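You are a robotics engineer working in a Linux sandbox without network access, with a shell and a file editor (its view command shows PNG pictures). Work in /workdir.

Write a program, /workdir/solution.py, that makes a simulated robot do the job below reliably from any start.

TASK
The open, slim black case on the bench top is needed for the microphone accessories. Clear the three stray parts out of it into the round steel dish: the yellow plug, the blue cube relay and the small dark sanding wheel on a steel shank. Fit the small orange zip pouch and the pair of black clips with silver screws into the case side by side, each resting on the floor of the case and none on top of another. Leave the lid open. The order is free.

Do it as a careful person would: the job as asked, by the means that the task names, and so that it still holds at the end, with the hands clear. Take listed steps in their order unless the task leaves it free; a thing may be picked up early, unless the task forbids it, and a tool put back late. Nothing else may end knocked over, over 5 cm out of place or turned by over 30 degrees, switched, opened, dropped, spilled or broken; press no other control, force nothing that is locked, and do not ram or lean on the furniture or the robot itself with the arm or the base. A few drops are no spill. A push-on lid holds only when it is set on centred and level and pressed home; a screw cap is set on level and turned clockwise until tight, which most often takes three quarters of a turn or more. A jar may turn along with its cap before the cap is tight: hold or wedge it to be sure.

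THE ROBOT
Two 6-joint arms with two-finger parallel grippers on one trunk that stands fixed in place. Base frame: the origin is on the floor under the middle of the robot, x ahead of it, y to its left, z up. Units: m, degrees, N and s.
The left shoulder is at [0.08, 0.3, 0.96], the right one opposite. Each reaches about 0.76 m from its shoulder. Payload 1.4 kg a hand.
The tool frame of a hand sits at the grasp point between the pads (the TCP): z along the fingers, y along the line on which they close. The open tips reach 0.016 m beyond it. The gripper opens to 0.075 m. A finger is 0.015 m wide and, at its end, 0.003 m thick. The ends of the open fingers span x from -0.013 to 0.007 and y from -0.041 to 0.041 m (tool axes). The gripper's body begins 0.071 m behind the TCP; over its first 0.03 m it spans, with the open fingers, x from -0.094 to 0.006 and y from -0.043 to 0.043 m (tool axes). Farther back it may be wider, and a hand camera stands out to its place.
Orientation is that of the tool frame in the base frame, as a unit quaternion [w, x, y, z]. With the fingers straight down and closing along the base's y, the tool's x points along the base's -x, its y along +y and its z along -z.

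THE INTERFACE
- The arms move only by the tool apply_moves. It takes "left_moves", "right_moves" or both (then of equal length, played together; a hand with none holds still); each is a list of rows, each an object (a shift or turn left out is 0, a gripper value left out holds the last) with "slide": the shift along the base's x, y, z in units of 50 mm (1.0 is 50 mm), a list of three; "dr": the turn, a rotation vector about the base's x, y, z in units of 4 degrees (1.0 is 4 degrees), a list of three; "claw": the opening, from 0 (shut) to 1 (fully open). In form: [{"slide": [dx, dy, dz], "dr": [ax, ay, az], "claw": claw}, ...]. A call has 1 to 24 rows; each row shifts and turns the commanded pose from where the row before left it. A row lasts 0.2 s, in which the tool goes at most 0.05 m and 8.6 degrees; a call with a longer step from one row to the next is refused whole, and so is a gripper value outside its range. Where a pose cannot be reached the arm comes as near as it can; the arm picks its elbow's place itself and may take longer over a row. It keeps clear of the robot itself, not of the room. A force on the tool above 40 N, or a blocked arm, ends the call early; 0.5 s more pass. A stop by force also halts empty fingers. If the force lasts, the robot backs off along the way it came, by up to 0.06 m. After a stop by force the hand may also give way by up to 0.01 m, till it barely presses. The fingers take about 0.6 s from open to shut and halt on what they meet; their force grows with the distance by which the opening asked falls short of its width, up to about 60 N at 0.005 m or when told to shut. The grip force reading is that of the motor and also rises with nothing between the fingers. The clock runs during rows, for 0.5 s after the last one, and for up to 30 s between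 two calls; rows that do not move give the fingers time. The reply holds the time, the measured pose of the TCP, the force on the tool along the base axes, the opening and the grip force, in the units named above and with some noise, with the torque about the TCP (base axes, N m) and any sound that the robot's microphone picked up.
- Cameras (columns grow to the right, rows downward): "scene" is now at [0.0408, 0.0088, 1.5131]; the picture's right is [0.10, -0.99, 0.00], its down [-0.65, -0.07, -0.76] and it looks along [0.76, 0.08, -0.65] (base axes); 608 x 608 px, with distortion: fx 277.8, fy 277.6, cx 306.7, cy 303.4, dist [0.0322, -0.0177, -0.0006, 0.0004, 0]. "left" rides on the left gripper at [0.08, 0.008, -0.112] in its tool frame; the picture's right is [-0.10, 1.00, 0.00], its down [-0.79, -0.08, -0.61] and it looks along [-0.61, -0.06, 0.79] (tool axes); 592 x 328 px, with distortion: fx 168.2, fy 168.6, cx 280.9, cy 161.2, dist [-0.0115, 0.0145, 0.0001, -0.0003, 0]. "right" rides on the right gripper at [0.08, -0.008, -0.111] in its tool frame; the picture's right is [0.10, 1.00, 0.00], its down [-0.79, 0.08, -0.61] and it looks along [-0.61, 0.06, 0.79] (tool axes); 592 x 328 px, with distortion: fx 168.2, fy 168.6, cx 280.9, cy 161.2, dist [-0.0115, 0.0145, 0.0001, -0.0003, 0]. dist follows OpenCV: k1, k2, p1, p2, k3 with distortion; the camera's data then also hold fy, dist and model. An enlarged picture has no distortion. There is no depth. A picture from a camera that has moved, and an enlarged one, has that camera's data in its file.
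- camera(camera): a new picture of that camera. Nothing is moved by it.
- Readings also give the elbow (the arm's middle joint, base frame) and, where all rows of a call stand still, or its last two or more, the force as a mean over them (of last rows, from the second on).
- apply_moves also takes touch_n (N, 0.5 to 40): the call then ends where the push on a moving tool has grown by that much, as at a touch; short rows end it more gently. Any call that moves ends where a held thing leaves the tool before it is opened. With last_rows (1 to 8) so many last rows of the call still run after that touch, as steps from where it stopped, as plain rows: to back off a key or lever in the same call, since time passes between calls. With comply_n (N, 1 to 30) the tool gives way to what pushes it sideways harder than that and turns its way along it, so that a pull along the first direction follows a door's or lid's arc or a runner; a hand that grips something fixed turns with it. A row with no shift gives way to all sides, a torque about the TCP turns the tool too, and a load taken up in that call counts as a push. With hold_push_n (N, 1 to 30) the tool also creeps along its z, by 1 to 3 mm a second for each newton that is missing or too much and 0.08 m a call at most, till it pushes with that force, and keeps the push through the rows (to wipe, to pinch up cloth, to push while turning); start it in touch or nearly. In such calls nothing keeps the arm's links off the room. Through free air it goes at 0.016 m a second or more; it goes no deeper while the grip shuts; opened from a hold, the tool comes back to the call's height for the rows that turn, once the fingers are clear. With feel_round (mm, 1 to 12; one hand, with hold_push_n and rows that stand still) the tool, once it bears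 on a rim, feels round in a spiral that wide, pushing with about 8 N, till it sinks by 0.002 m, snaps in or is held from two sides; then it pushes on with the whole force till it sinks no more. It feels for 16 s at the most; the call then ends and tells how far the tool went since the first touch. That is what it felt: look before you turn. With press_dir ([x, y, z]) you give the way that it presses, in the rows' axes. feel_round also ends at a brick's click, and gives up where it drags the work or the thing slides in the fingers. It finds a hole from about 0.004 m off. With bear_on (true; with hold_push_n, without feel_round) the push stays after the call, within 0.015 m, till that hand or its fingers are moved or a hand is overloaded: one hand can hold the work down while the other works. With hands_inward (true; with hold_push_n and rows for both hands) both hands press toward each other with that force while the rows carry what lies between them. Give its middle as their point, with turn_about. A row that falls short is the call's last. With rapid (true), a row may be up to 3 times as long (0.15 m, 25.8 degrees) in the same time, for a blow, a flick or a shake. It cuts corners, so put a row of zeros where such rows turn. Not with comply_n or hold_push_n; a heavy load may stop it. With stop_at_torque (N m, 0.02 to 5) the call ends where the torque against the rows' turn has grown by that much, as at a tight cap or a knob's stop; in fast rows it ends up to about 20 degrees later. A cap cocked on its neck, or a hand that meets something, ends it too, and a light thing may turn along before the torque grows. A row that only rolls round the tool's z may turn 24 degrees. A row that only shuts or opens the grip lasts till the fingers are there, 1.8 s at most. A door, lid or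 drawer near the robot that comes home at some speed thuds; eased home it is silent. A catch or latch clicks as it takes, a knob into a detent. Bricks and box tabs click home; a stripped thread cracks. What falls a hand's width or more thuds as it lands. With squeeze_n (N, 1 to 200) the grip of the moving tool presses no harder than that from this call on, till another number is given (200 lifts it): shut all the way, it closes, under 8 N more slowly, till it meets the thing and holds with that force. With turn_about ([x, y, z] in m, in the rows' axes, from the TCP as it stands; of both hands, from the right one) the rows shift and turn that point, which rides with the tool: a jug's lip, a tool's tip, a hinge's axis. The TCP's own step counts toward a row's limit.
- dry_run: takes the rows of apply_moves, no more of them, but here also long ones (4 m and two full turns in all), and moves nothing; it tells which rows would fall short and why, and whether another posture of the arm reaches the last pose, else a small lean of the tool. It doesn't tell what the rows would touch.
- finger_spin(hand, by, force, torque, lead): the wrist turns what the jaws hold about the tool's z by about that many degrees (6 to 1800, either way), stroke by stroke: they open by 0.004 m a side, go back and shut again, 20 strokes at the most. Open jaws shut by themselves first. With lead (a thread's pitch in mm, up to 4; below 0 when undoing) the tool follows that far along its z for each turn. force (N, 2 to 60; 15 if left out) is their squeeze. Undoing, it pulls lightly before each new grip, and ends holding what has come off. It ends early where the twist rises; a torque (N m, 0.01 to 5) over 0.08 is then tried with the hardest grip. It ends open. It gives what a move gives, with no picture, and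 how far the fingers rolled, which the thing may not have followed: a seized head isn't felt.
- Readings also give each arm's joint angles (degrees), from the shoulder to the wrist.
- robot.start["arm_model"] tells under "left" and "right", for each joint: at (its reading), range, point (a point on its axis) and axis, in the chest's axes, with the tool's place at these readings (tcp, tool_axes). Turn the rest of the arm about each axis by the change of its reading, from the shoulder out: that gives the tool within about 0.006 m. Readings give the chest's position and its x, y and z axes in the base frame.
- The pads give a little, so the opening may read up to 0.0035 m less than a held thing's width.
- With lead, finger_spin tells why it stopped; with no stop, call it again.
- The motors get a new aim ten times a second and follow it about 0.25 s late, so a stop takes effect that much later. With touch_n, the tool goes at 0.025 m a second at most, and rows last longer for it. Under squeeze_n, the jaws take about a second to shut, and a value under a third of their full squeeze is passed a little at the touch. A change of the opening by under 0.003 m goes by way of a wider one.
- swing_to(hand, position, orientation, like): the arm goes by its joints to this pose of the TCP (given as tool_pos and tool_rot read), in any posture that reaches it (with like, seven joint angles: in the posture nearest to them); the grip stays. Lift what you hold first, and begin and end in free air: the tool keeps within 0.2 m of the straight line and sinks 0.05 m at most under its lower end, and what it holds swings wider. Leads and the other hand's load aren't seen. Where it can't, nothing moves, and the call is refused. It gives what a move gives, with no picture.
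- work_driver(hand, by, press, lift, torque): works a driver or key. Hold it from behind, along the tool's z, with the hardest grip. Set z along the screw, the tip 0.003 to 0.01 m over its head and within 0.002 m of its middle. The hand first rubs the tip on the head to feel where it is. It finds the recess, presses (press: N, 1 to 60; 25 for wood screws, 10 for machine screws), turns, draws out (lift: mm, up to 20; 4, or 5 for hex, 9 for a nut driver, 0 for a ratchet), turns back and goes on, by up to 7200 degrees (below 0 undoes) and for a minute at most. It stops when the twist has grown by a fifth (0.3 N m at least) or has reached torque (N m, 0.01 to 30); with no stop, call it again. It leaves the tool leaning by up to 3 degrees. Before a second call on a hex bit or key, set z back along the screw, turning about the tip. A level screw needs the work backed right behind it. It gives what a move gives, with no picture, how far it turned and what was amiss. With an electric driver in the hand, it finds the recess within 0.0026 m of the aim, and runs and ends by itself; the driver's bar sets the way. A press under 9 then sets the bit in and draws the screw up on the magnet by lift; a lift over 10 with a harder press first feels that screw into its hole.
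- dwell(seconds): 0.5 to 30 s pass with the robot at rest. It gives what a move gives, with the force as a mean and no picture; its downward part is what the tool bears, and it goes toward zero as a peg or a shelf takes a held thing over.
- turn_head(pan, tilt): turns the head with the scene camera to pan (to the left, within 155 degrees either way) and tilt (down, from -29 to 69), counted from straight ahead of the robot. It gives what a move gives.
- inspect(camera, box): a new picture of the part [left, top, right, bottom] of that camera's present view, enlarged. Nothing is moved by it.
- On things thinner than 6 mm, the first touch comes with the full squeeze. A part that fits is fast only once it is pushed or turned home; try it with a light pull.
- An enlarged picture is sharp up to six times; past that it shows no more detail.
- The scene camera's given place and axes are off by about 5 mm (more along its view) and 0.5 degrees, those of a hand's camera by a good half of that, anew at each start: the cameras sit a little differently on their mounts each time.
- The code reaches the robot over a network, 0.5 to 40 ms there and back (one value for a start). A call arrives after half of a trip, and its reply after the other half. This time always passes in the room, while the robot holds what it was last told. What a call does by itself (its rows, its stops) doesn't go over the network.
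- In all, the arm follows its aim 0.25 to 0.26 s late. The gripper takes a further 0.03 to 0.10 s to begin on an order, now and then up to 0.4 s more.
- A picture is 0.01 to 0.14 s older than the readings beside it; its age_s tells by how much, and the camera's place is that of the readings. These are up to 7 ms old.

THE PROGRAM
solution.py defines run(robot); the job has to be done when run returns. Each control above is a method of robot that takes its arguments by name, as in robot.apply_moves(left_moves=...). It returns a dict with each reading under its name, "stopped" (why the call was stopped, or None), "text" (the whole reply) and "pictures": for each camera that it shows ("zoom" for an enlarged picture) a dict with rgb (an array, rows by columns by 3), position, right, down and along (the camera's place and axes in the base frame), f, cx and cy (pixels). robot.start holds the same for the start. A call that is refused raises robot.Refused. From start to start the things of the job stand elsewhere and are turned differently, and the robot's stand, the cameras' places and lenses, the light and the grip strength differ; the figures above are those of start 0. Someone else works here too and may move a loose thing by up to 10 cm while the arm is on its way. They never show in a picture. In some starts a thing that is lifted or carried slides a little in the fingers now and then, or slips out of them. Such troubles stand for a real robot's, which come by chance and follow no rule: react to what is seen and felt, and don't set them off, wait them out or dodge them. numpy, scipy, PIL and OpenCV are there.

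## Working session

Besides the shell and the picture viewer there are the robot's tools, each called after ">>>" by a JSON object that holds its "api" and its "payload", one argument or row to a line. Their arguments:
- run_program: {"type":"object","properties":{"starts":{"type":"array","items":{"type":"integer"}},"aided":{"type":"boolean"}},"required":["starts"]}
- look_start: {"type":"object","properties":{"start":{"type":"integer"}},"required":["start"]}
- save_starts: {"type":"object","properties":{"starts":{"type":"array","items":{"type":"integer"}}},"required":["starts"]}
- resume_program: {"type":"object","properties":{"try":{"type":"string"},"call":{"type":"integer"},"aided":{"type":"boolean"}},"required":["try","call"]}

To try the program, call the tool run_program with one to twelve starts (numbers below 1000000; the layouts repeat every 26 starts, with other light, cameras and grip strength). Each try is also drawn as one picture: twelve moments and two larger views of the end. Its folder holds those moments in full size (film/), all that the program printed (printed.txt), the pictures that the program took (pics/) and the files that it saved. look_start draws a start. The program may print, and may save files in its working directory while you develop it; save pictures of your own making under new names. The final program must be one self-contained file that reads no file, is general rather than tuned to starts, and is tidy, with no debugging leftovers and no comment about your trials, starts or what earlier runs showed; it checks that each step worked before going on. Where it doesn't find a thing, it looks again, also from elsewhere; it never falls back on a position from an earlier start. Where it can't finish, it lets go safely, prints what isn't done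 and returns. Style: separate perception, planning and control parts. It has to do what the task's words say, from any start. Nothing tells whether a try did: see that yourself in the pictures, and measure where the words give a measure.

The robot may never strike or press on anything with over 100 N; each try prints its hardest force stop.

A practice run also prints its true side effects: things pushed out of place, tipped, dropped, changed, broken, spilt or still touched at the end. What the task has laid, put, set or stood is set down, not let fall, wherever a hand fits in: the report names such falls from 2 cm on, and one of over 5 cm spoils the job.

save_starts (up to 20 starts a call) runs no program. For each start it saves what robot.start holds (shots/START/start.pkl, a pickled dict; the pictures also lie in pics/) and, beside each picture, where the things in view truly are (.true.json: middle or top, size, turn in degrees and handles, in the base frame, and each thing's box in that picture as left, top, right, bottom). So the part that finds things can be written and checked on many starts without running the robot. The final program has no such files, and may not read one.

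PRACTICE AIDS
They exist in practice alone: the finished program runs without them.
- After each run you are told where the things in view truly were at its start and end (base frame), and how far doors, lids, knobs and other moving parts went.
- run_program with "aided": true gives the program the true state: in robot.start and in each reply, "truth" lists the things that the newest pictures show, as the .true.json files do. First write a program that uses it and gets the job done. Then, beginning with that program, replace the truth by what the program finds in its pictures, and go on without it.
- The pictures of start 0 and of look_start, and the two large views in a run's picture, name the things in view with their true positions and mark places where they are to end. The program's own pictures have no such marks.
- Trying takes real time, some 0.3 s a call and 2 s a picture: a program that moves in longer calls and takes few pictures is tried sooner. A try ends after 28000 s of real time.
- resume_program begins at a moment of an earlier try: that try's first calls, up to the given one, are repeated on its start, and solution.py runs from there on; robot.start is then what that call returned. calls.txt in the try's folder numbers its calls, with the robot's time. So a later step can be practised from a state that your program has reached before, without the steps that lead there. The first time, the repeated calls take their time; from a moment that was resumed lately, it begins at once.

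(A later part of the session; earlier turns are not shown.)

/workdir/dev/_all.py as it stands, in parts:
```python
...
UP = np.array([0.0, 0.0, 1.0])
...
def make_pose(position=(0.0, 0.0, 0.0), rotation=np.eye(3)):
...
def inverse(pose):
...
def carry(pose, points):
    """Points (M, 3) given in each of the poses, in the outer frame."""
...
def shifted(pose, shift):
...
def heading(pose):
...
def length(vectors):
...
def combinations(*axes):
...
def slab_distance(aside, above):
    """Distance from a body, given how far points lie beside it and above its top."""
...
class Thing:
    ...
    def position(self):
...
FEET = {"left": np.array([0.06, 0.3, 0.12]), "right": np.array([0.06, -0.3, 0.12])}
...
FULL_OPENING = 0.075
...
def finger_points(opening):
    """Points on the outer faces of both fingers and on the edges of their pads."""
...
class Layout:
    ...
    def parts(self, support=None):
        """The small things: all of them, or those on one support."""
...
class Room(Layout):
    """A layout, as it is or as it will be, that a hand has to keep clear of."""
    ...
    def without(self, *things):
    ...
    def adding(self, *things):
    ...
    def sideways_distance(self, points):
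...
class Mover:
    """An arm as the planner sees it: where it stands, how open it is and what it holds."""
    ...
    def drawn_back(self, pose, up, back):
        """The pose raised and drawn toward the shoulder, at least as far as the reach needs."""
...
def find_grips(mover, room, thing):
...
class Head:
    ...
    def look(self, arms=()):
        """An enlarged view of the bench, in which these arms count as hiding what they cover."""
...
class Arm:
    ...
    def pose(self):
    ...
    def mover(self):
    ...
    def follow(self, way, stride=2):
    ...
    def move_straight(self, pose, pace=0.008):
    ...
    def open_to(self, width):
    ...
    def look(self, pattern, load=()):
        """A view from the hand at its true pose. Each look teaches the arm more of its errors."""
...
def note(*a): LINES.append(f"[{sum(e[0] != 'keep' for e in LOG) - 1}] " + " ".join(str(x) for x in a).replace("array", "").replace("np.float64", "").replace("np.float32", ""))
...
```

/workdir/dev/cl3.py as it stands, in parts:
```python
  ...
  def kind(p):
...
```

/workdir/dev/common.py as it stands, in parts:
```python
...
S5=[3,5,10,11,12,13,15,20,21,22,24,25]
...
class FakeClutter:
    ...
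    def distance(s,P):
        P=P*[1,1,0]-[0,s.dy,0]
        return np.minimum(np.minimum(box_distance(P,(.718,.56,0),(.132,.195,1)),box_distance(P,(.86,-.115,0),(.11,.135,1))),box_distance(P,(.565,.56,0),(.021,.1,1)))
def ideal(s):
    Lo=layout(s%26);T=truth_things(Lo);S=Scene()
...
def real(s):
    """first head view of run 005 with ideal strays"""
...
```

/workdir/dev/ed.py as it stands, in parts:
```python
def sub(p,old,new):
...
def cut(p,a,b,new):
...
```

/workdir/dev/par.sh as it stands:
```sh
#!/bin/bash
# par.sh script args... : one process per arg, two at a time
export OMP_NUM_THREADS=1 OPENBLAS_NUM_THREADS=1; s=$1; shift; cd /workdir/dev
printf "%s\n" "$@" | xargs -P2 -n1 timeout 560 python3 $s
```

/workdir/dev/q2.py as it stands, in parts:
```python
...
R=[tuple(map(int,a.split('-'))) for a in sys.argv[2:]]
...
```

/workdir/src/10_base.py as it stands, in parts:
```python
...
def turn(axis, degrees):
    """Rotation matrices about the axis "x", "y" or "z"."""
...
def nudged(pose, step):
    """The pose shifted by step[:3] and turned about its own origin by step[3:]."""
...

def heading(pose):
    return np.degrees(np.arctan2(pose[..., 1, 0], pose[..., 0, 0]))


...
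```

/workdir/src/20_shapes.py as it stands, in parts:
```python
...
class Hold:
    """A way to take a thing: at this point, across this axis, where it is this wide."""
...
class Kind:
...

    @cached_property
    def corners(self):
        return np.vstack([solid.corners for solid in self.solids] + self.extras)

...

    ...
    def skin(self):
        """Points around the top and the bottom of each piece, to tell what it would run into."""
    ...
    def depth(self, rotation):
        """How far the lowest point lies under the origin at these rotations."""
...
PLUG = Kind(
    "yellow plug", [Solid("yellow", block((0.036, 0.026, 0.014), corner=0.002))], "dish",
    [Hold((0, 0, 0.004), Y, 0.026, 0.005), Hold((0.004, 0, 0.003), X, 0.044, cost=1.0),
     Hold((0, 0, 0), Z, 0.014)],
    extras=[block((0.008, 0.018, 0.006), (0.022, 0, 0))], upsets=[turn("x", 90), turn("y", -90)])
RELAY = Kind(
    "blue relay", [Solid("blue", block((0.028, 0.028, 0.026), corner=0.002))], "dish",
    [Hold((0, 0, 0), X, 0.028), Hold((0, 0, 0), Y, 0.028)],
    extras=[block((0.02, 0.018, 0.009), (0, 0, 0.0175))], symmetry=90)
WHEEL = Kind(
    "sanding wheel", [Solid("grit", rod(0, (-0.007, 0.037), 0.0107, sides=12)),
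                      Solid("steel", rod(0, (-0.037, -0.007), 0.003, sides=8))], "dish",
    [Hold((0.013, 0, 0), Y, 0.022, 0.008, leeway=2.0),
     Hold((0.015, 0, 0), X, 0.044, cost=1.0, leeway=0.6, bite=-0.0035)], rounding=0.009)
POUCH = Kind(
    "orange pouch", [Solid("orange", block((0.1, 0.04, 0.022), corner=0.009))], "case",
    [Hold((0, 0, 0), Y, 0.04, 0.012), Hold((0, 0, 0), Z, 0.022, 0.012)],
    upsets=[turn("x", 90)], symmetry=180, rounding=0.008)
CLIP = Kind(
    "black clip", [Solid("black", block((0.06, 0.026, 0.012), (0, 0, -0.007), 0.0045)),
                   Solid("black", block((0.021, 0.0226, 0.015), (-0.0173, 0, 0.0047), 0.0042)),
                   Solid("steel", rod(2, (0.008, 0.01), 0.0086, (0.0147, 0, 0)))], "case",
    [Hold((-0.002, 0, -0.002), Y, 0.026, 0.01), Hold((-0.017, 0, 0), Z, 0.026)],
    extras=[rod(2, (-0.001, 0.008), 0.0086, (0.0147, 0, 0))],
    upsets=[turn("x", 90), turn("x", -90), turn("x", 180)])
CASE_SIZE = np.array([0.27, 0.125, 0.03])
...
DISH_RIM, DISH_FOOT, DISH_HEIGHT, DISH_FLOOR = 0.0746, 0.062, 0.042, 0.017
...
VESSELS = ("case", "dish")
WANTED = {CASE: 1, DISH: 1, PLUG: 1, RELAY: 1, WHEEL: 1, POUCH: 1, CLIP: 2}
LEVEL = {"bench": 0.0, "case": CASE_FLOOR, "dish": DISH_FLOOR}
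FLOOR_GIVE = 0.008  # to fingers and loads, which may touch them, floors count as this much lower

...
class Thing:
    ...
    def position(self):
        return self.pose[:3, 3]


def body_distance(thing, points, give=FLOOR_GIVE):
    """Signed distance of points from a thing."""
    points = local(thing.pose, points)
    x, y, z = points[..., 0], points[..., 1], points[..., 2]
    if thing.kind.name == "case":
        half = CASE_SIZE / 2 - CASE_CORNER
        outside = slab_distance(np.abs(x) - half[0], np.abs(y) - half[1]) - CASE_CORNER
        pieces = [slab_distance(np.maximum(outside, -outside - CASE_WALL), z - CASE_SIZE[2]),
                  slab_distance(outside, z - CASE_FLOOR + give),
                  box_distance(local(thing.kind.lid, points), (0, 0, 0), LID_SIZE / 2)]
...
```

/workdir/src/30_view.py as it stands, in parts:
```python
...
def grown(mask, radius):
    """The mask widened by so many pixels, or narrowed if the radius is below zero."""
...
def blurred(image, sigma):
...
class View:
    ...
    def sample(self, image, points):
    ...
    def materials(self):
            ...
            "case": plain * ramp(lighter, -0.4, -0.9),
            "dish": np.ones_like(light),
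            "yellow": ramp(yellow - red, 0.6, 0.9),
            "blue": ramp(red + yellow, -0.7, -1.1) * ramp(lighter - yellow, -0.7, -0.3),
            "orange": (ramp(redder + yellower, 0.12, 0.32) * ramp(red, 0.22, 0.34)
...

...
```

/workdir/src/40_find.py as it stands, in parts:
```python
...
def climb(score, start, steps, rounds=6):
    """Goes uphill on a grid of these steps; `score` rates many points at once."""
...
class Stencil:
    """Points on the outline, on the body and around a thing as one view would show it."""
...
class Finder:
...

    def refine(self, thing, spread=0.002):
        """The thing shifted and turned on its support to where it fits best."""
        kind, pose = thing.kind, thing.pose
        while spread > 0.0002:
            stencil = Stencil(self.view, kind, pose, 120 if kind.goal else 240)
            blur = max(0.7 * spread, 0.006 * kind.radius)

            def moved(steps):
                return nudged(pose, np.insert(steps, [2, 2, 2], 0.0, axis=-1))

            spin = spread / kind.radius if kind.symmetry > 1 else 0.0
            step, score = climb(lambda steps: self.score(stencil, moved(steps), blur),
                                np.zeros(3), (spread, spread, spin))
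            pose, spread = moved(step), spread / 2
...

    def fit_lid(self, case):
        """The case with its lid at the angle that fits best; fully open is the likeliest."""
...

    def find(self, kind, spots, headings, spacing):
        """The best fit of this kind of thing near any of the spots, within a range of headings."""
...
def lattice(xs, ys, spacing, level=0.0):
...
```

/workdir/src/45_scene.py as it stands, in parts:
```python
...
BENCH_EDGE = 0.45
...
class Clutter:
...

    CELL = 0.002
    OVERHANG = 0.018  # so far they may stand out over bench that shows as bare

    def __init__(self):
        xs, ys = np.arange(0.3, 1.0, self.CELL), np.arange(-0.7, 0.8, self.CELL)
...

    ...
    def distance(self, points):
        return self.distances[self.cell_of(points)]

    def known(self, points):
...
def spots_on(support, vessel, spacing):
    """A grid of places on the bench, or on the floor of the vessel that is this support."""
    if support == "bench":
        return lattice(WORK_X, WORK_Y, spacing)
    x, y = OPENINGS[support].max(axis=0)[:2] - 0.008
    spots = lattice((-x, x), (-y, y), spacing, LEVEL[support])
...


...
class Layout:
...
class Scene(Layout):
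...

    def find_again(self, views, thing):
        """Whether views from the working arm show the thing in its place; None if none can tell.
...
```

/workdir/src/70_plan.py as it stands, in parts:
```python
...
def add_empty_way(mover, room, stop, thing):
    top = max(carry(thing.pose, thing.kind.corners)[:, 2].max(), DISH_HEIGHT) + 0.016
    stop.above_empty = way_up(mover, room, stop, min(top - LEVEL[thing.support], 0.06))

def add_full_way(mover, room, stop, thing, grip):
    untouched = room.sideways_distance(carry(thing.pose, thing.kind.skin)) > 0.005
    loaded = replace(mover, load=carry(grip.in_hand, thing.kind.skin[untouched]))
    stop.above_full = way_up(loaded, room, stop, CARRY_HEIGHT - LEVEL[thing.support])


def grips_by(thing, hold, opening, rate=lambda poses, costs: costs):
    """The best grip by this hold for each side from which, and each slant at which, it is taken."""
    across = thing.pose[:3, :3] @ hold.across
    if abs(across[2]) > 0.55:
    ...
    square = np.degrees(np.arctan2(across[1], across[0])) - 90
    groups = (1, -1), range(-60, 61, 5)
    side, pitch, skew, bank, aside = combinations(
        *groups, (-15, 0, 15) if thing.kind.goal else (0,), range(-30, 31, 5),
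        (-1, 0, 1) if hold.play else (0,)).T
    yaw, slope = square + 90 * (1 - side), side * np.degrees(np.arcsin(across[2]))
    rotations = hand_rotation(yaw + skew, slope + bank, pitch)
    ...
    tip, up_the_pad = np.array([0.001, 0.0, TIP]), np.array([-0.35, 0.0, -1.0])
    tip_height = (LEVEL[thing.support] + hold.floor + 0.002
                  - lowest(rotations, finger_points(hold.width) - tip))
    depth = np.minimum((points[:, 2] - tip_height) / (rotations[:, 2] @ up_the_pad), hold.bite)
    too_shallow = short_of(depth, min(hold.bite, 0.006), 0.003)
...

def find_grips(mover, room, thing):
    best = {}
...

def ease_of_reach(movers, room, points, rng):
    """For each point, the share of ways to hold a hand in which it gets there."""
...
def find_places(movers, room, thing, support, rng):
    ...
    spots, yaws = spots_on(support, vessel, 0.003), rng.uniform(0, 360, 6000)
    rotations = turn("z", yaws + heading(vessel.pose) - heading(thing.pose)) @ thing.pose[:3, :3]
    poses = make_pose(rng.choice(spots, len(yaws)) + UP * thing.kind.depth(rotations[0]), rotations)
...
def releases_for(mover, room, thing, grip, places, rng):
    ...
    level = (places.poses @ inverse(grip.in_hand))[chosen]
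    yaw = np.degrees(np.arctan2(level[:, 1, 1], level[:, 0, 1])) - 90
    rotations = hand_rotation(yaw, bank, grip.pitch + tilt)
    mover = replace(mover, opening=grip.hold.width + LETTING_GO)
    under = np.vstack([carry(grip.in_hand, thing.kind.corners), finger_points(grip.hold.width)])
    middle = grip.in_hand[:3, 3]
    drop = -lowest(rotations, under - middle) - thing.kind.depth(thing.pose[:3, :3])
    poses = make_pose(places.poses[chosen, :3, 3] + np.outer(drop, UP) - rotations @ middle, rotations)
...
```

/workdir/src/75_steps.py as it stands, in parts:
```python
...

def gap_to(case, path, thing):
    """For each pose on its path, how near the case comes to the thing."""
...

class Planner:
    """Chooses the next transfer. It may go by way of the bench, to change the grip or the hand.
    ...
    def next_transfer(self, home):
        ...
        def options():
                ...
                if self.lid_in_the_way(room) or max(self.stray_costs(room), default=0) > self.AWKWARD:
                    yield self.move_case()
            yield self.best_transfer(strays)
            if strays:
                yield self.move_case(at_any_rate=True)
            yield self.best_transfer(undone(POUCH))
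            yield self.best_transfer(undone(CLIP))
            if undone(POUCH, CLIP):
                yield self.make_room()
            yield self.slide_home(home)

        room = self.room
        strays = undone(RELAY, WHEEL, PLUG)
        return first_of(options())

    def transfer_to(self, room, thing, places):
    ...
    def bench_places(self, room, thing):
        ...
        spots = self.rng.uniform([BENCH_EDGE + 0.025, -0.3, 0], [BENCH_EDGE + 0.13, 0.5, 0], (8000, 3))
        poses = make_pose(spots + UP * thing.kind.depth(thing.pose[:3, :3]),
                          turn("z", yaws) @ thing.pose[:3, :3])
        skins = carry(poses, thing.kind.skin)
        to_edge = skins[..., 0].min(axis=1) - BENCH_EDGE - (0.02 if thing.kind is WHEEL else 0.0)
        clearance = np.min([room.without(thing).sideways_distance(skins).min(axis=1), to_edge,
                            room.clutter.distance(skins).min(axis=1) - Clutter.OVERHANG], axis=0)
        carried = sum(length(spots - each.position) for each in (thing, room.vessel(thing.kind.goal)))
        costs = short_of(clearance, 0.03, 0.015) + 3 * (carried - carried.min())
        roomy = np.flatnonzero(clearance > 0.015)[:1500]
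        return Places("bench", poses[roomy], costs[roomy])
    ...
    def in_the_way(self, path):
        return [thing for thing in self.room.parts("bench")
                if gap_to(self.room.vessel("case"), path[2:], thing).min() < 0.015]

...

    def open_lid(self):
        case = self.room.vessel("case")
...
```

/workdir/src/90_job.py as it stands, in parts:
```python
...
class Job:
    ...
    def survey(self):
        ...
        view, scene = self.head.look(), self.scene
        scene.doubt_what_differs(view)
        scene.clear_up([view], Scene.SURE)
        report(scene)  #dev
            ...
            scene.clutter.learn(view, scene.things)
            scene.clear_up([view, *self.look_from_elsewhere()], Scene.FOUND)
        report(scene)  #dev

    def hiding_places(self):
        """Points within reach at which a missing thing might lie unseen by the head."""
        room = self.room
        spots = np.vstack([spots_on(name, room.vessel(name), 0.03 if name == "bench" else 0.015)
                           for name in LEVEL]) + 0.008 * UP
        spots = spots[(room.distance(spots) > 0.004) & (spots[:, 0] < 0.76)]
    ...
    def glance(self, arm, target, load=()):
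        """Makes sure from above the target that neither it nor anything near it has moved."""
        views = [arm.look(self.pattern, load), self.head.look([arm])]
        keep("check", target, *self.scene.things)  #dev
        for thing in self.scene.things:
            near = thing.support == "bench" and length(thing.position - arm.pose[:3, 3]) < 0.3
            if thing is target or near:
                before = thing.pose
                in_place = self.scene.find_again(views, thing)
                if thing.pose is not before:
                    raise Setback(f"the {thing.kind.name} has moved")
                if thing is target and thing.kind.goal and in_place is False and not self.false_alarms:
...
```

```bash
cd /workdir/dev && python3 q2.py 012_start35 218-229; grep "^\[22[0-9]\]" ../runs/012_start35/notes.txt | grep "settle\|fix"; grep "^\[231\] SCENE" ../runs/012_start35/notes.txt
cat > mc1.py <<'E'
from common import *
par=int(sys.argv[1]);rng=np.random.default_rng(par);M=[Mover(k,make_pose()) for k in FEET]
for s in range(par,26,2):
    S=real(s) if s in S5 else ideal(s);R=Room(S.things,S.clutter);o='';N=24 if s in(5,10,15,20) else 7;n=0
    while n<N:
        t=R.parts('bench')[rng.choice(3,p=[.7,.15,.15])];a=rng.uniform(0,6.283)
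        u=replace(t,pose=shifted(t.pose,rng.uniform(.05,.1)*np.array([np.cos(a),np.sin(a),0])));sk=carry(u.pose,u.kind.skin)
        if R.without(t).sideways_distance(sk).min()<.008 or sk[:,0].min()<.452: continue
        n+=1;R2=R.without(t).adding(u);c=min([g.stop.cost for m in M for g in find_grips(m,R2,u)],default=99)
        if c>9: o+=f' {t.kind.name[-5:]}({u.position[0]*1e3:.0f},{u.position[1]*1e3:.0f},{heading(u.pose):.0f}){c:.0f}'
    if o: print(s,N,o,flush=True)
E
./par.sh mc1.py 0 1
```

```text
221 7 [664. 197.  29.] lag [-1.  1.  4.] [0. 0. 0.] F [-0.  0.  1.] cam [588. 323.  60.] op 36 z 24 70
222 1 [666. 197.  28.] lag [0. 1. 8.] [ 0. -0.  0.] F [-3. -1.  1.] cam [590. 323.  58.] op 36 z 20 20
223 1 [667. 196.  28.] lag [ 2.  1. 11.] [ 0. -1.  0.] F [ 5. -0.  2.] cam [591. 323.  58.] op 36 z 17 17
224 1 [670. 195.  27.] lag [ 6. -0. 14.] [-0. -2. -0.] F [7. 0. 4.] cam [593. 322.  54.] op 36 z 13 13
225 1 [669. 195.  27.] lag [ 9. -1. 16.] [-1. -2. -0.] F [ 9. -1.  4.] cam [593. 322.  53.] op 36 z 11 11
226 1 [672. 197.  29.] lag [13.  0. 18.] [-1. -3. -0.] F [ 5. -1.  2.] cam [595. 324.  53.] op 52 z 11 11
227 6 [663. 195.  71.] lag [ 1.  4. -2.] [-0.  0.  0.] F [3. 1. 1.] cam [588. 322. 102.] op 52 z 36 74
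228 24 [278. 448. 134.] lag [ 3.  0. -1.] [-0. -0. -1.] F [ 2.  1. -1.] cam [183. 388. 234.] op 52 z 75 136
229 1 [262. 457. 136.] lag [ 3. -1. -3.] [-1.  0. -1.] F [2. 1. 0.] cam [174. 392. 239.] op 52 z 139 139
[225]    settle 4 miss [-3.6  1.2 -4.9] lead [ -5.5  -0.  -11. ] bent 2.3 elbow 33.0
[231] SCENE case:b(660,194,-91)0.61 plug:d(565,-166,-146)0.62 pouch:c(668,186,120)0.77
5 24  pouch(581,283,152)99 pouch(581,303,152)99 pouch(594,280,152)99 pouch(561,321,152)99 pouch(589,289,152)99
10 24   clip(515,233,-74)10 pouch(547,401,69)99 pouch(552,395,69)99
13 7  pouch(545,378,78)99
15 24  pouch(554,339,76)99 pouch(547,357,76)99 pouch(541,267,76)99 pouch(543,356,76)99 pouch(537,245,76)99 pouch(541,343,76)99 pouch(548,375,76)99 pouch(549,362,76)99 pouch(533,258,76)99
20 24  pouch(529,347,14)99 pouch(537,351,14)99 pouch(530,348,14)99
25 7  pouch(580,316,50)99
```

```bash
cd /workdir/dev && cat > e.py <<'E'
from ed import *
sub('45_scene.py','''        return self.distances[self.cell_of(points)]
''','''        top = np.interp(points[..., 0], *self.HEIGHTS)
        return slab_distance(self.distances[self.cell_of(points)], points[..., 2] - top)
''')
sub('45_scene.py','''    OVERHANG = 0.018  # so far they may stand out over bench that shows as bare
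''','''    OVERHANG = 0.018                     # so far they may stand out over bench that shows as bare
    HEIGHTS = (0.68, 0.74), (0.068, 0.4)  # along x: they are low at the front and tall at the back
''')
sub('70_plan.py','''def grips_by(thing, hold, opening, rate=lambda poses, costs: costs):
    """The best grip by this hold for each side from which, and each slant at which, it is taken."""
''','''def grips_by(thing, hold, opening, rate=lambda poses, costs: costs, boldness=1):
    """The best grip by this hold for each side from which, and each slant at which, it is taken.
    Bolder grips are more askew and farther from the middle."""
''')
sub('70_plan.py','''    groups = (1, -1), range(-60, 61, 5)
    side, pitch, skew, bank, aside = combinations(
        *groups, (-15, 0, 15) if thing.kind.goal else (0,), range(-30, 31, 5),
        (-1, 0, 1) if hold.play else (0,)).T
''','''    groups, steps = ((1, -1), range(-60, 61, 5)), np.arange(-boldness, boldness + 1)
    side, pitch, skew, bank, aside = combinations(
        *groups, 15 * steps if thing.kind.goal else [0], range(-30, 31, 5), steps if hold.play else [0]).T
''')
cut('70_plan.py','def find_grips','def ease_of_reach','''def find_grips(mover, room, thing, boldness=1):
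    best = {}
    for hold, spare in itertools.product(thing.kind.holds, (0.011, 0.018, 0.03)[:boldness + 1]):
        opening = min(hold.width + spare, FULL_OPENING)
        rate = partial(rate_poses, replace(mover, opening=opening), room, count=1000 * boldness)
        for grip in grips_by(thing, hold, opening, rate, boldness):
            key = hold, grip.pitch, (grip.in_hand[:3, :3] @ hold.across)[1] > 0
            if key not in best or grip.stop.cost < best[key].stop.cost:
                best[key] = grip
    for grip in best.values():
        add_empty_way(mover, room, grip.stop, thing)
        if thing.kind.goal:
            add_full_way(mover, room.without(thing), grip.stop, thing, grip)
    grips = [grip for grip in best.values() if np.isfinite(grip.stop.cost)]
    if boldness == 1 and thing.kind.goal and not any(grip.stop.cost < 6 for grip in grips):
        return find_grips(mover, room, thing, boldness=2)
    return grips


''')
sub('20_shapes.py','''    [Hold((-0.002, 0, -0.002), Y, 0.026, 0.01), Hold((-0.017, 0, 0), Z, 0.026)],
''','''    [Hold((-0.002, 0, -0.002), Y, 0.026, 0.01), Hold((-0.017, 0, 0), Z, 0.026),
     Hold((0, 0, -0.003), X, 0.06, cost=3.0)],
''')
# staging
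sub('75_steps.py','''        skins = carry(poses, thing.kind.skin)
        to_edge = skins[..., 0].min(axis=1) - BENCH_EDGE - (0.02 if thing.kind is WHEEL else 0.0)
        clearance = np.min([room.without(thing).sideways_distance(skins).min(axis=1), to_edge,
                            room.clutter.distance(skins).min(axis=1) - Clutter.OVERHANG], axis=0)
''','''        fences = fence(thing.kind, poses)
        to_edge = fences[..., 0].min(axis=1) - BENCH_EDGE - (0.02 if thing.kind is WHEEL else 0.0)
        clearance = np.min([room.without(thing).sideways_distance(fences).min(axis=1), to_edge,
                            room.clutter.distance(fences).min(axis=1) - Clutter.OVERHANG], axis=0)
''')
sub('75_steps.py','''clearance > 0.015)[:1500]''','''clearance > 0.017)[:1500]''')
sub('75_steps.py','''path[2:], thing).min() < 0.015]''','''path[2:], thing).min() < 0.01]''')
cut('75_steps.py','def gap_to','class Planner','''def fence(kind, poses):
    """Points around a thing on the bench, low down and somewhat higher than it is."""
    rings = [carry(poses, kind.outline) * [1, 1, 0] + height * UP for height in (0.01, 0.04)]
    return np.concatenate(rings, axis=-2)


def gap_to(case, path, thing):
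    """For each pose on its path, how near the case comes to the thing."""
    points = carry(inverse(path), fence(thing.kind, thing.pose))
    return body_distance(replace(case, pose=make_pose()), points, 0.0).min(axis=1)


''')
sub('75_steps.py','''            yield self.best_transfer(undone(POUCH))
            yield self.best_transfer(undone(CLIP))
            if undone(POUCH, CLIP):
                yield self.make_room()
''','''            if not (room.missing() and self.lid_in_the_way(room)):
                yield self.best_transfer(undone(POUCH))
                yield self.best_transfer(undone(CLIP))
                if undone(POUCH, CLIP):
                    yield self.make_room()
''')
sub('90_job.py','''                if thing.pose is not before:
''','''                if thing.pose is not before and (thing is target or is_near(thing, 0.2)):
''')
sub('90_job.py','''        views = [arm.look(self.pattern, load), self.head.look([arm])]
''','''        def is_near(thing, reach):
            return thing.support == "bench" and length(thing.position - arm.pose[:3, 3]) < reach

        views = [arm.look(self.pattern, load), self.head.look([arm])]
''')
sub('90_job.py','''            near = thing.support == "bench" and length(thing.position - arm.pose[:3, 3]) < 0.3
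            if thing is target or near:
''','''            if thing is target or is_near(thing, 0.3):
''')
E
python3 e.py
python3 - <<'E'
s=open('common.py').read()
s=s.replace('''        P=P*[1,1,0]-[0,s.dy,0]
        return np.minimum(''','''        Q=P;P=P*[1,1,0]-[0,s.dy,0]
        return slab_distance(np.minimum(''').replace('''(.021,.1,1)))
''','''(.021,.1,1))),Q[...,2]-np.interp(Q[...,0],*Clutter.HEIGHTS))
''')
open('common.py','w').write(s)
E
./par.sh mc1.py 0 1
```

```text
13 7  pouch(545,378,78)9
15 24  pouch(554,339,76)99 pouch(541,267,76)99 pouch(537,245,76)99 pouch(533,258,76)99
20 24  pouch(537,351,14)99
```

```bash
cd /workdir/dev && grep -n "LEVEL" ../src/*.py | grep -v "^../src/20" | cut -c1-170; cat > e.py <<'E'
from ed import *
sub('10_base.py','''def heading(pose):''','''def levelled(rotation):
    """The nearest rotation that has one of its axes upright."""
    steepest = rotation[:, np.abs(rotation[2]).argmax()]
    return Rotation.align_vectors(UP, steepest * np.sign(steepest[2]))[0].as_matrix() @ rotation


def heading(pose):''')
sub('20_shapes.py','''        return self.pose[:3, 3]
''','''        return self.pose[:3, 3]

    @property
    def rest(self):
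        """Its rotation if it were laid on a level floor."""
        return levelled(self.pose[:3, :3])

    @property
    def level(self):
        """The height of what it lies on."""
        return self.position[2] - self.kind.depth(self.rest)
''')
sub('20_shapes.py','''"dish": DISH_FLOOR}
''','''"dish": DISH_FLOOR,
         "rim": CASE_SIZE[2]}  # "rim" stands for any place on top of a wall or of another thing
''')
sub('30_view.py','''            "dish": np.ones_like(light),
''','''            "dish": np.ones_like(light),
            "rim": np.ones_like(light),
''')
sub('30_view.py','''    @cached_property
    def bare_bench''','''    def changes_since(self, earlier):
        """The pixels that differ from those of an earlier view from the same pose."""
        change = np.log((blurred(self.rgb, 2.0) + 10) / (blurred(earlier.rgb, 2.0) + 10))
        return grown(np.abs(change - blurred(change, 25.0)).max(axis=2) > 0.25, -1)

    @cached_property
    def bare_bench''')
cut('40_find.py','    def refine','    def fit_lid','''    def refine(self, thing, spread=0.002):
        """The thing shifted and turned to where it fits best; on a rim it may be tilted as well."""
        kind, pose, tilts = thing.kind, thing.pose, self.support == "rim"
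        freedom = np.array([1, 1, 0, tilts, tilts, kind.symmetry > 1]) / np.repeat([1, kind.radius], 3)
        while spread > 0.0002:
            stencil = Stencil(self.view, kind, pose, 120 if kind.goal else 240)
            blur = max(0.7 * spread, 0.006 * kind.radius)
            step, score = climb(lambda steps: self.score(stencil, nudged(pose, steps), blur),
                                np.zeros(6), spread * freedom, rounds=3 if tilts else 6)
            pose, spread = nudged(pose, step), spread * (0.75 if tilts else 0.5)
        return replace(thing, pose=pose, score=score * (1.0 if pose[2, 2] > 0.7 else 0.7))

''')
sub('45_scene.py','''    if support == "bench":
        return lattice(WORK_X, WORK_Y, spacing)
''','''    if vessel is None:
        return lattice(WORK_X, WORK_Y, spacing, LEVEL[support])
''')
sub('45_scene.py','''    def find_again''','''    def find_fallen(self, view, earlier, kind):
        """The best fit of a thing that has come to lie in any way, going by what has changed since
        an earlier view. It lies where its line of sight first brings it in touch with something."""
        spots = spots_on("rim", None, 0.004)
        spots = spots[view.sample(grown(view.changes_since(earlier), 16), spots + 0.013 * UP) > 0.5]
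        finder = self.finder(view, "rim", None)
        fit = finder.find(kind, spots, (0, kind.symmetry), 0.004)
        for _ in range(2 if fit.score else 0):
            sight = (view.eye - fit.position) / (view.eye - fit.position)[2]
            poses = shifted(fit.pose, np.outer(np.arange(0.08, 0, -0.002) - fit.position[2], sight))
            skins = carry(poses, kind.skin)
            gaps = np.min([skins[..., 2]] + [body_distance(t, skins, 0.0) for t in self.things], axis=(0, 2))
            fit = finder.refine(replace(fit, pose=poses[np.argmax(gaps < 0)]), 0.001)
        return fit

    def find_again''')
sub('70_plan.py','min(top - LEVEL[thing.support], 0.06)','min(top - thing.level, 0.06)')
sub('70_plan.py','CARRY_HEIGHT - LEVEL[thing.support])','''max(CARRY_HEIGHT - skin[:, 2].min(), 0.02))''')
sub('70_plan.py','''    untouched = room.sideways_distance(carry(thing.pose, thing.kind.skin)) > 0.005
''','''    skin = carry(thing.pose, thing.kind.skin)
    untouched = room.sideways_distance(skin) > 0.005
''')
sub('70_plan.py','''    tip_height = (LEVEL[thing.support] + hold.floor + 0.002
                  - lowest(rotations, finger_points(hold.width) - tip))
''','''    tip_height = thing.level + hold.floor + 0.002 - lowest(rotations, finger_points(hold.width) - tip)
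''')
sub('70_plan.py','heading(thing.pose)) @ thing.pose[:3, :3]','heading(thing.rest)) @ thing.rest')
sub('70_plan.py','''    yaw = np.degrees(np.arctan2(level[:, 1, 1], level[:, 0, 1])) - 90
    rotations = hand_rotation(yaw, bank, grip.pitch + tilt)
''','''    yaw = np.degrees(np.arctan2(level[:, 1, 1], level[:, 0, 1])) - 90
    rotations = turn("z", yaw) @ turn("x", bank) @ turn("y", tilt) @ turn("z", -yaw) @ level[:, :3, :3]
''')
sub('70_plan.py','thing.kind.depth(thing.pose[:3, :3])','thing.kind.depth(thing.rest)')
sub('75_steps.py','''        poses = make_pose(spots + UP * thing.kind.depth(thing.pose[:3, :3]),
                          turn("z", yaws) @ thing.pose[:3, :3])
''','''        poses = make_pose(spots + UP * thing.kind.depth(thing.rest), turn("z", yaws) @ thing.rest)
''')
sub('75_steps.py','''            if strays:
                yield self.move_case(at_any_rate=True)
''','''            if any(thing.support == "case" for thing in strays):
                yield self.move_case(at_any_rate=True)
''')
sub('75_steps.py','''                    yield self.move_case()
''','''                    yield self.move_case()
                    yield self.push_case_back()
''')
sub('75_steps.py','''            yield self.slide_home(home)
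''','''            yield self.best_transfer(fallen_in)
            yield self.slide_home(home)
''')
sub('75_steps.py','''        strays = undone(RELAY, WHEEL, PLUG)
''','''        strays = undone(RELAY, WHEEL, PLUG)
        fallen_in = [thing for thing in room.parts() if lies_well(room, thing) and not thing.moves]
''')
sub('75_steps.py','''    def open_lid(self):''','''    def push_case_back(self):
        """Frees things that lie too close in front of the lid to be taken."""
        case = self.room.vessel("case")
        if case.moves or not self.lid_in_the_way(self.room):
            return None
        shifts = combinations((0.05, 0.03), (0, -0.02, 0.02), [0])
        return first_of(self.slide_along(path) for shift in shifts
                        for path in self.clear_paths(shifted(case.pose, shift), 0.006)[:1])

    def open_lid(self):''')
sub('90_job.py','for name in LEVEL])','for name in ("bench", *VESSELS)])')
sub('90_job.py','''        scene.doubt_what_differs(view)
''','''        earlier = self.pattern.view if self.pattern else view
        scene.doubt_what_differs(view)
''')
sub('90_job.py','''Scene.FOUND)
''','''Scene.FOUND)
            for kind in scene.missing():
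                fit = scene.find_fallen(view, earlier, kind)
                note("FALLEN", kind.name, round(fit.score, 2), fit.position * 1e3, fit.pose[2, :3])  #dev
                if fit.score > Scene.EXPECTED:
                    scene.things.append(fit)
''')
E
python3 e.py
cat > drop.py <<'E'

_lay = Job.lay_down; DROPPED = {}
def _drop(self, arm, plan):
    key = plan.thing.kind.name
    if plan.laid.support == "bench" or DROPPED.get(key, 0) >= (3 if plan.thing.kind is CLIP else 2 if plan.thing.kind is POUCH else 1): return _lay(self, arm, plan)
    DROPPED[key] = DROPPED.get(key, 0) + 1
    way = replace(arm.mover, load=plan.load).way(self.room, arm.aim, plan.release.above_full)
    if way is None: return _lay(self, arm, plan)
    mid = (way @ plan.grip.in_hand)[:, :3, 3] * [1, 1, 0] + [0, 0, 0.029]
    ok = np.flatnonzero(self.room.sideways_distance(mid) < 0.5 * plan.thing.kind.radius)
    k = np.random.default_rng().choice(ok) if len(ok) else len(way) - 1
    arm.follow(way[:k + 1]); arm.open_to(0.07); note("DROP", key, mid[k] * 1e3)
    arm.move_straight(arm.mover.drawn_back(arm.pose, 0.03, 0.0))
    plan.release = Stop(arm.pose, 0.07, 0.0, arm.pose, arm.pose)
Job.lay_down = _drop
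E
cd ..; python3 build.py dev/drop.py; cd dev; ./par.sh plan1.py 3 14
```

```text
../src/45_scene.py:59:    spots = lattice((-x, x), (-y, y), spacing, LEVEL[support])
../src/70_plan.py:111:    stop.above_empty = way_up(mover, room, stop, min(top - LEVEL[thing.support], 0.06))
../src/70_plan.py:117:    stop.above_full = way_up(loaded, room, stop, CARRY_HEIGHT - LEVEL[thing.support])
../src/70_plan.py:135:    tip_height = (LEVEL[thing.support] + hold.floor + 0.002
../src/90_job.py:91:                           for name in LEVEL]) + 0.008 * UP
2398 lines
3 6s UNDONE [] [0.66 0.25] -94 | relay>d l2 | wheel>d l6 |  plug>d l4 | pouch>c l3 |  clip>c l2 |  clip>c l1 []
14 18s UNDONE [] [0.64 0.16] -92 | relay>d l6 | wheel>b l9 | wheel>d r3 |  plug>b l7 |  plug>d r3 | pouch>c l3 |  clip>c l2 |  clip>c l1 []
```

>>> {"api": "run_program", "payload": {
  "starts": [3,16,22],
  "aided": true
}}

```text
start 3: the program ran to its end; ended at 1050 s after 567 calls; force stops 0; side effects: mic clip on the floor; picture: runs/013_start3/film.png
truly, at the start (base frame, m): flap wheel middle [0.62, 0.171, 0.864], turned -93.0 degrees; steel parts dish middle [0.513, -0.004, 0.861], turned 177.0 degrees; relay middle [0.629, 0.239, 0.867], turned -93.0 degrees; power connector middle [0.632, 0.293, 0.861], turned -93.0 degrees; zip pouch middle [0.51, 0.34, 0.851], turned 159.0 degrees; microphone case top [0.654, 0.247, 0.854], turned -94.0 degrees; microphone clip middle [0.506, 0.164, 0.853], turned -59.0 degrees; microphone clip middle [0.511, 0.246, 0.853], turned -45.0 degrees; microphone case middle [0.654, 0.247, 0.855], turned -94.0 degrees; borescope case right catch middle [0.553, 0.538, 0.873], turned to -0.0 degrees (shut 0.0, open 85.0); tool case middle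 [0.589, -0.455, 0.655], turned -88.0 degrees; microphone case lid middle [0.744, 0.24, 0.929], turned to 99.8 degrees (shut 0.0, open 100.0); tool case middle [0.589, -0.455, 0.615], turned -89.0 degrees; tool case middle [0.589, -0.455, 0.575], turned -90.0 degrees; zip pouch middle [0.6, -0.255, 0.54], turned -90.0 degrees; parts box middle [0.59, -0.07, 0.615], turned -92.0 degrees
truly, at the end (base frame, m): flap wheel middle [0.52, 0.025, 0.864], turned 158.0 degrees; steel parts dish middle [0.513, -0.004, 0.861], turned 177.0 degrees; relay middle [0.536, -0.009, 0.867], turned 105.0 degrees; power connector middle [0.519, -0.038, 0.861], turned 156.0 degrees; zip pouch middle [0.57, 0.328, 0.87], turned -141.0 degrees; microphone case top [0.654, 0.246, 0.854], turned -94.0 degrees; microphone clip middle [0.36, 0.125, 0.013], turned 119.0 degrees; microphone clip middle [0.673, 0.336, 0.867], turned -10.0 degrees; borescope case right catch middle [0.553, 0.538, 0.873], turned to -0.0 degrees (shut 0.0, open 85.0); borescope case left catch middle [0.553, 0.682, 0.873], turned to -0.0 degrees (shut 0.0, open 85.0)
truly, parts that move: borescope case right catch turns from 0 (shut) to 85 (open) degrees: -0 at the start, -0 to -0 on the way, -0 at the end; microphone case lid turns from 0 (shut) to 100 (open) degrees: 99.8 at the start, 99.8 to 99.9 on the way, 99.9 at the end; borescope case left catch turns from 0 (shut) to 85 (open) degrees: -0 at the start, -0 to -0 on the way, -0 at the end; borescope case lid turns from 0 (shut) to 108 (open) degrees: 108 at the start, 108 to 108 on the way, 108 at the end
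Not done: the orange pouch does not lie on the floor of the case; the black clip does not lie on the floor of the case.

start 16: the program ran to its end; ended at 633 s after 369 calls; force stops 0; side effects: pouch tipped; pouch was dropped, not set down; picture: runs/013_start16/film.png
truly, at the start (base frame, m): flap wheel middle [0.64, 0.123, 0.865], turned -90.0 degrees; steel parts dish middle [0.591, -0.076, 0.861], turned -61.0 degrees; relay middle [0.64, 0.19, 0.867], turned -90.0 degrees; power connector middle [0.64, 0.245, 0.861], turned -90.0 degrees; zip pouch middle [0.502, 0.328, 0.851], turned 87.0 degrees; microphone case top [0.665, 0.2, 0.854], turned -91.0 degrees; microphone clip middle [0.492, 0.097, 0.853], turned 60.0 degrees; microphone clip middle [0.521, 0.183, 0.853], turned -21.0 degrees; borescope case right catch middle [0.553, 0.488, 0.873], turned to -0.0 degrees (shut 0.0, open 85.0); microphone case middle [0.665, 0.2, 0.855], turned -91.0 degrees; tool case middle [0.589, -0.505, 0.655], turned -88.0 degrees; borescope case left catch middle [0.553, 0.632, 0.873], turned to -0.0 degrees (shut 0.0, open 85.0); microphone case lid middle [0.755, 0.198, 0.929], turned to 100.0 degrees (shut 0.0, open 100.0); parts box middle [0.59, -0.12, 0.615], turned -92.0 degrees; tool case middle [0.589, -0.505, 0.615], turned -89.0 degrees; zip pouch middle [0.6, -0.305, 0.54], turned -90.0 degrees
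truly, at the end (base frame, m): flap wheel middle [0.574, -0.107, 0.864], turned -12.0 degrees; steel parts dish middle [0.591, -0.076, 0.861], turned -61.0 degrees; relay middle [0.59, -0.05, 0.867], turned 53.0 degrees; power connector middle [0.626, -0.076, 0.861], turned 148.0 degrees; zip pouch middle [0.639, 0.142, 0.874], turned -83.0 degrees; microphone case top [0.665, 0.2, 0.854], turned -91.0 degrees; microphone clip middle [0.676, 0.291, 0.867], turned 175.0 degrees; microphone clip middle [0.658, 0.238, 0.867], turned 4.0 degrees; borescope case right catch middle [0.553, 0.488, 0.873], turned to -0.0 degrees (shut 0.0, open 85.0); borescope case left catch middle [0.553, 0.632, 0.873], turned to -0.0 degrees (shut 0.0, open 85.0)
truly, parts that move: borescope case right catch turns from 0 (shut) to 85 (open) degrees: -0 at the start, -0 to -0 on the way, -0 at the end; borescope case left catch turns from 0 (shut) to 85 (open) degrees: -0 at the start, -0 to -0 on the way, -0 at the end; microphone case lid turns from 0 (shut) to 100 (open) degrees: 100 at the start, 100 to 100 on the way, 100 at the end; borescope case lid turns from 0 (shut) to 108 (open) degrees: 108 at the start, 108 to 108 on the way, 108 at the end
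The job is done.

start 22: the program ran to its end; ended at 1560 s after 656 calls; force stops 0; side effects: none; picture: runs/013_start22/film.png
truly, at the start (base frame, m): flap wheel middle [0.64, 0.173, 0.865], turned -90.0 degrees; steel parts dish middle [0.539, -0.019, 0.861], turned 50.0 degrees; relay middle [0.64, 0.24, 0.867], turned -90.0 degrees; power connector middle [0.64, 0.295, 0.861], turned -90.0 degrees; zip pouch middle [0.526, 0.378, 0.851], turned 112.0 degrees; microphone case top [0.665, 0.25, 0.854], turned -91.0 degrees; microphone clip middle [0.545, 0.175, 0.853], turned -169.0 degrees; microphone clip middle [0.54, 0.266, 0.853], turned -34.0 degrees; microphone case middle [0.665, 0.25, 0.855], turned -91.0 degrees; borescope case right catch middle [0.553, 0.538, 0.873], turned to -0.0 degrees (shut 0.0, open 85.0); tool case middle [0.589, -0.455, 0.655], turned -88.0 degrees; microphone case lid middle [0.755, 0.248, 0.929], turned to 100.0 degrees (shut 0.0, open 100.0); tool case middle [0.589, -0.455, 0.615], turned -89.0 degrees; tool case middle [0.589, -0.455, 0.575], turned -90.0 degrees; zip pouch middle [0.6, -0.255, 0.54], turned -90.0 degrees; parts box middle [0.59, -0.07, 0.615], turned -92.0 degrees
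truly, at the end (base frame, m): flap wheel middle [0.527, 0.008, 0.864], turned 0.0 degrees; steel parts dish middle [0.539, -0.019, 0.861], turned 50.0 degrees; relay middle [0.577, -0.03, 0.868], turned -106.0 degrees; power connector middle [0.538, -0.047, 0.867], turned 82.0 degrees; zip pouch middle [0.638, 0.253, 0.865], turned 95.0 degrees; microphone case top [0.674, 0.236, 0.854], turned -85.0 degrees; microphone clip middle [0.686, 0.141, 0.867], turned -2.0 degrees; microphone clip middle [0.676, 0.256, 0.867], turned 85.0 degrees; borescope case right catch middle [0.553, 0.538, 0.873], turned to -0.0 degrees (shut 0.0, open 85.0); borescope case left catch middle [0.553, 0.682, 0.873], turned to -0.0 degrees (shut 0.0, open 85.0)
truly, parts that move: borescope case right catch turns from 0 (shut) to 85 (open) degrees: -0 at the start, -0 to -0 on the way, -0 at the end; microphone case lid turns from 0 (shut) to 100 (open) degrees: 100 at the start, 99.8 to 100 on the way, 100 at the end; borescope case left catch turns from 0 (shut) to 85 (open) degrees: -0 at the start, -0 to -0 on the way, -0 at the end; borescope case lid turns from 0 (shut) to 108 (open) degrees: 108 at the start, 108 to 108 on the way, 108 at the end
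Not done: the black clip does not lie on the floor of the case.
```

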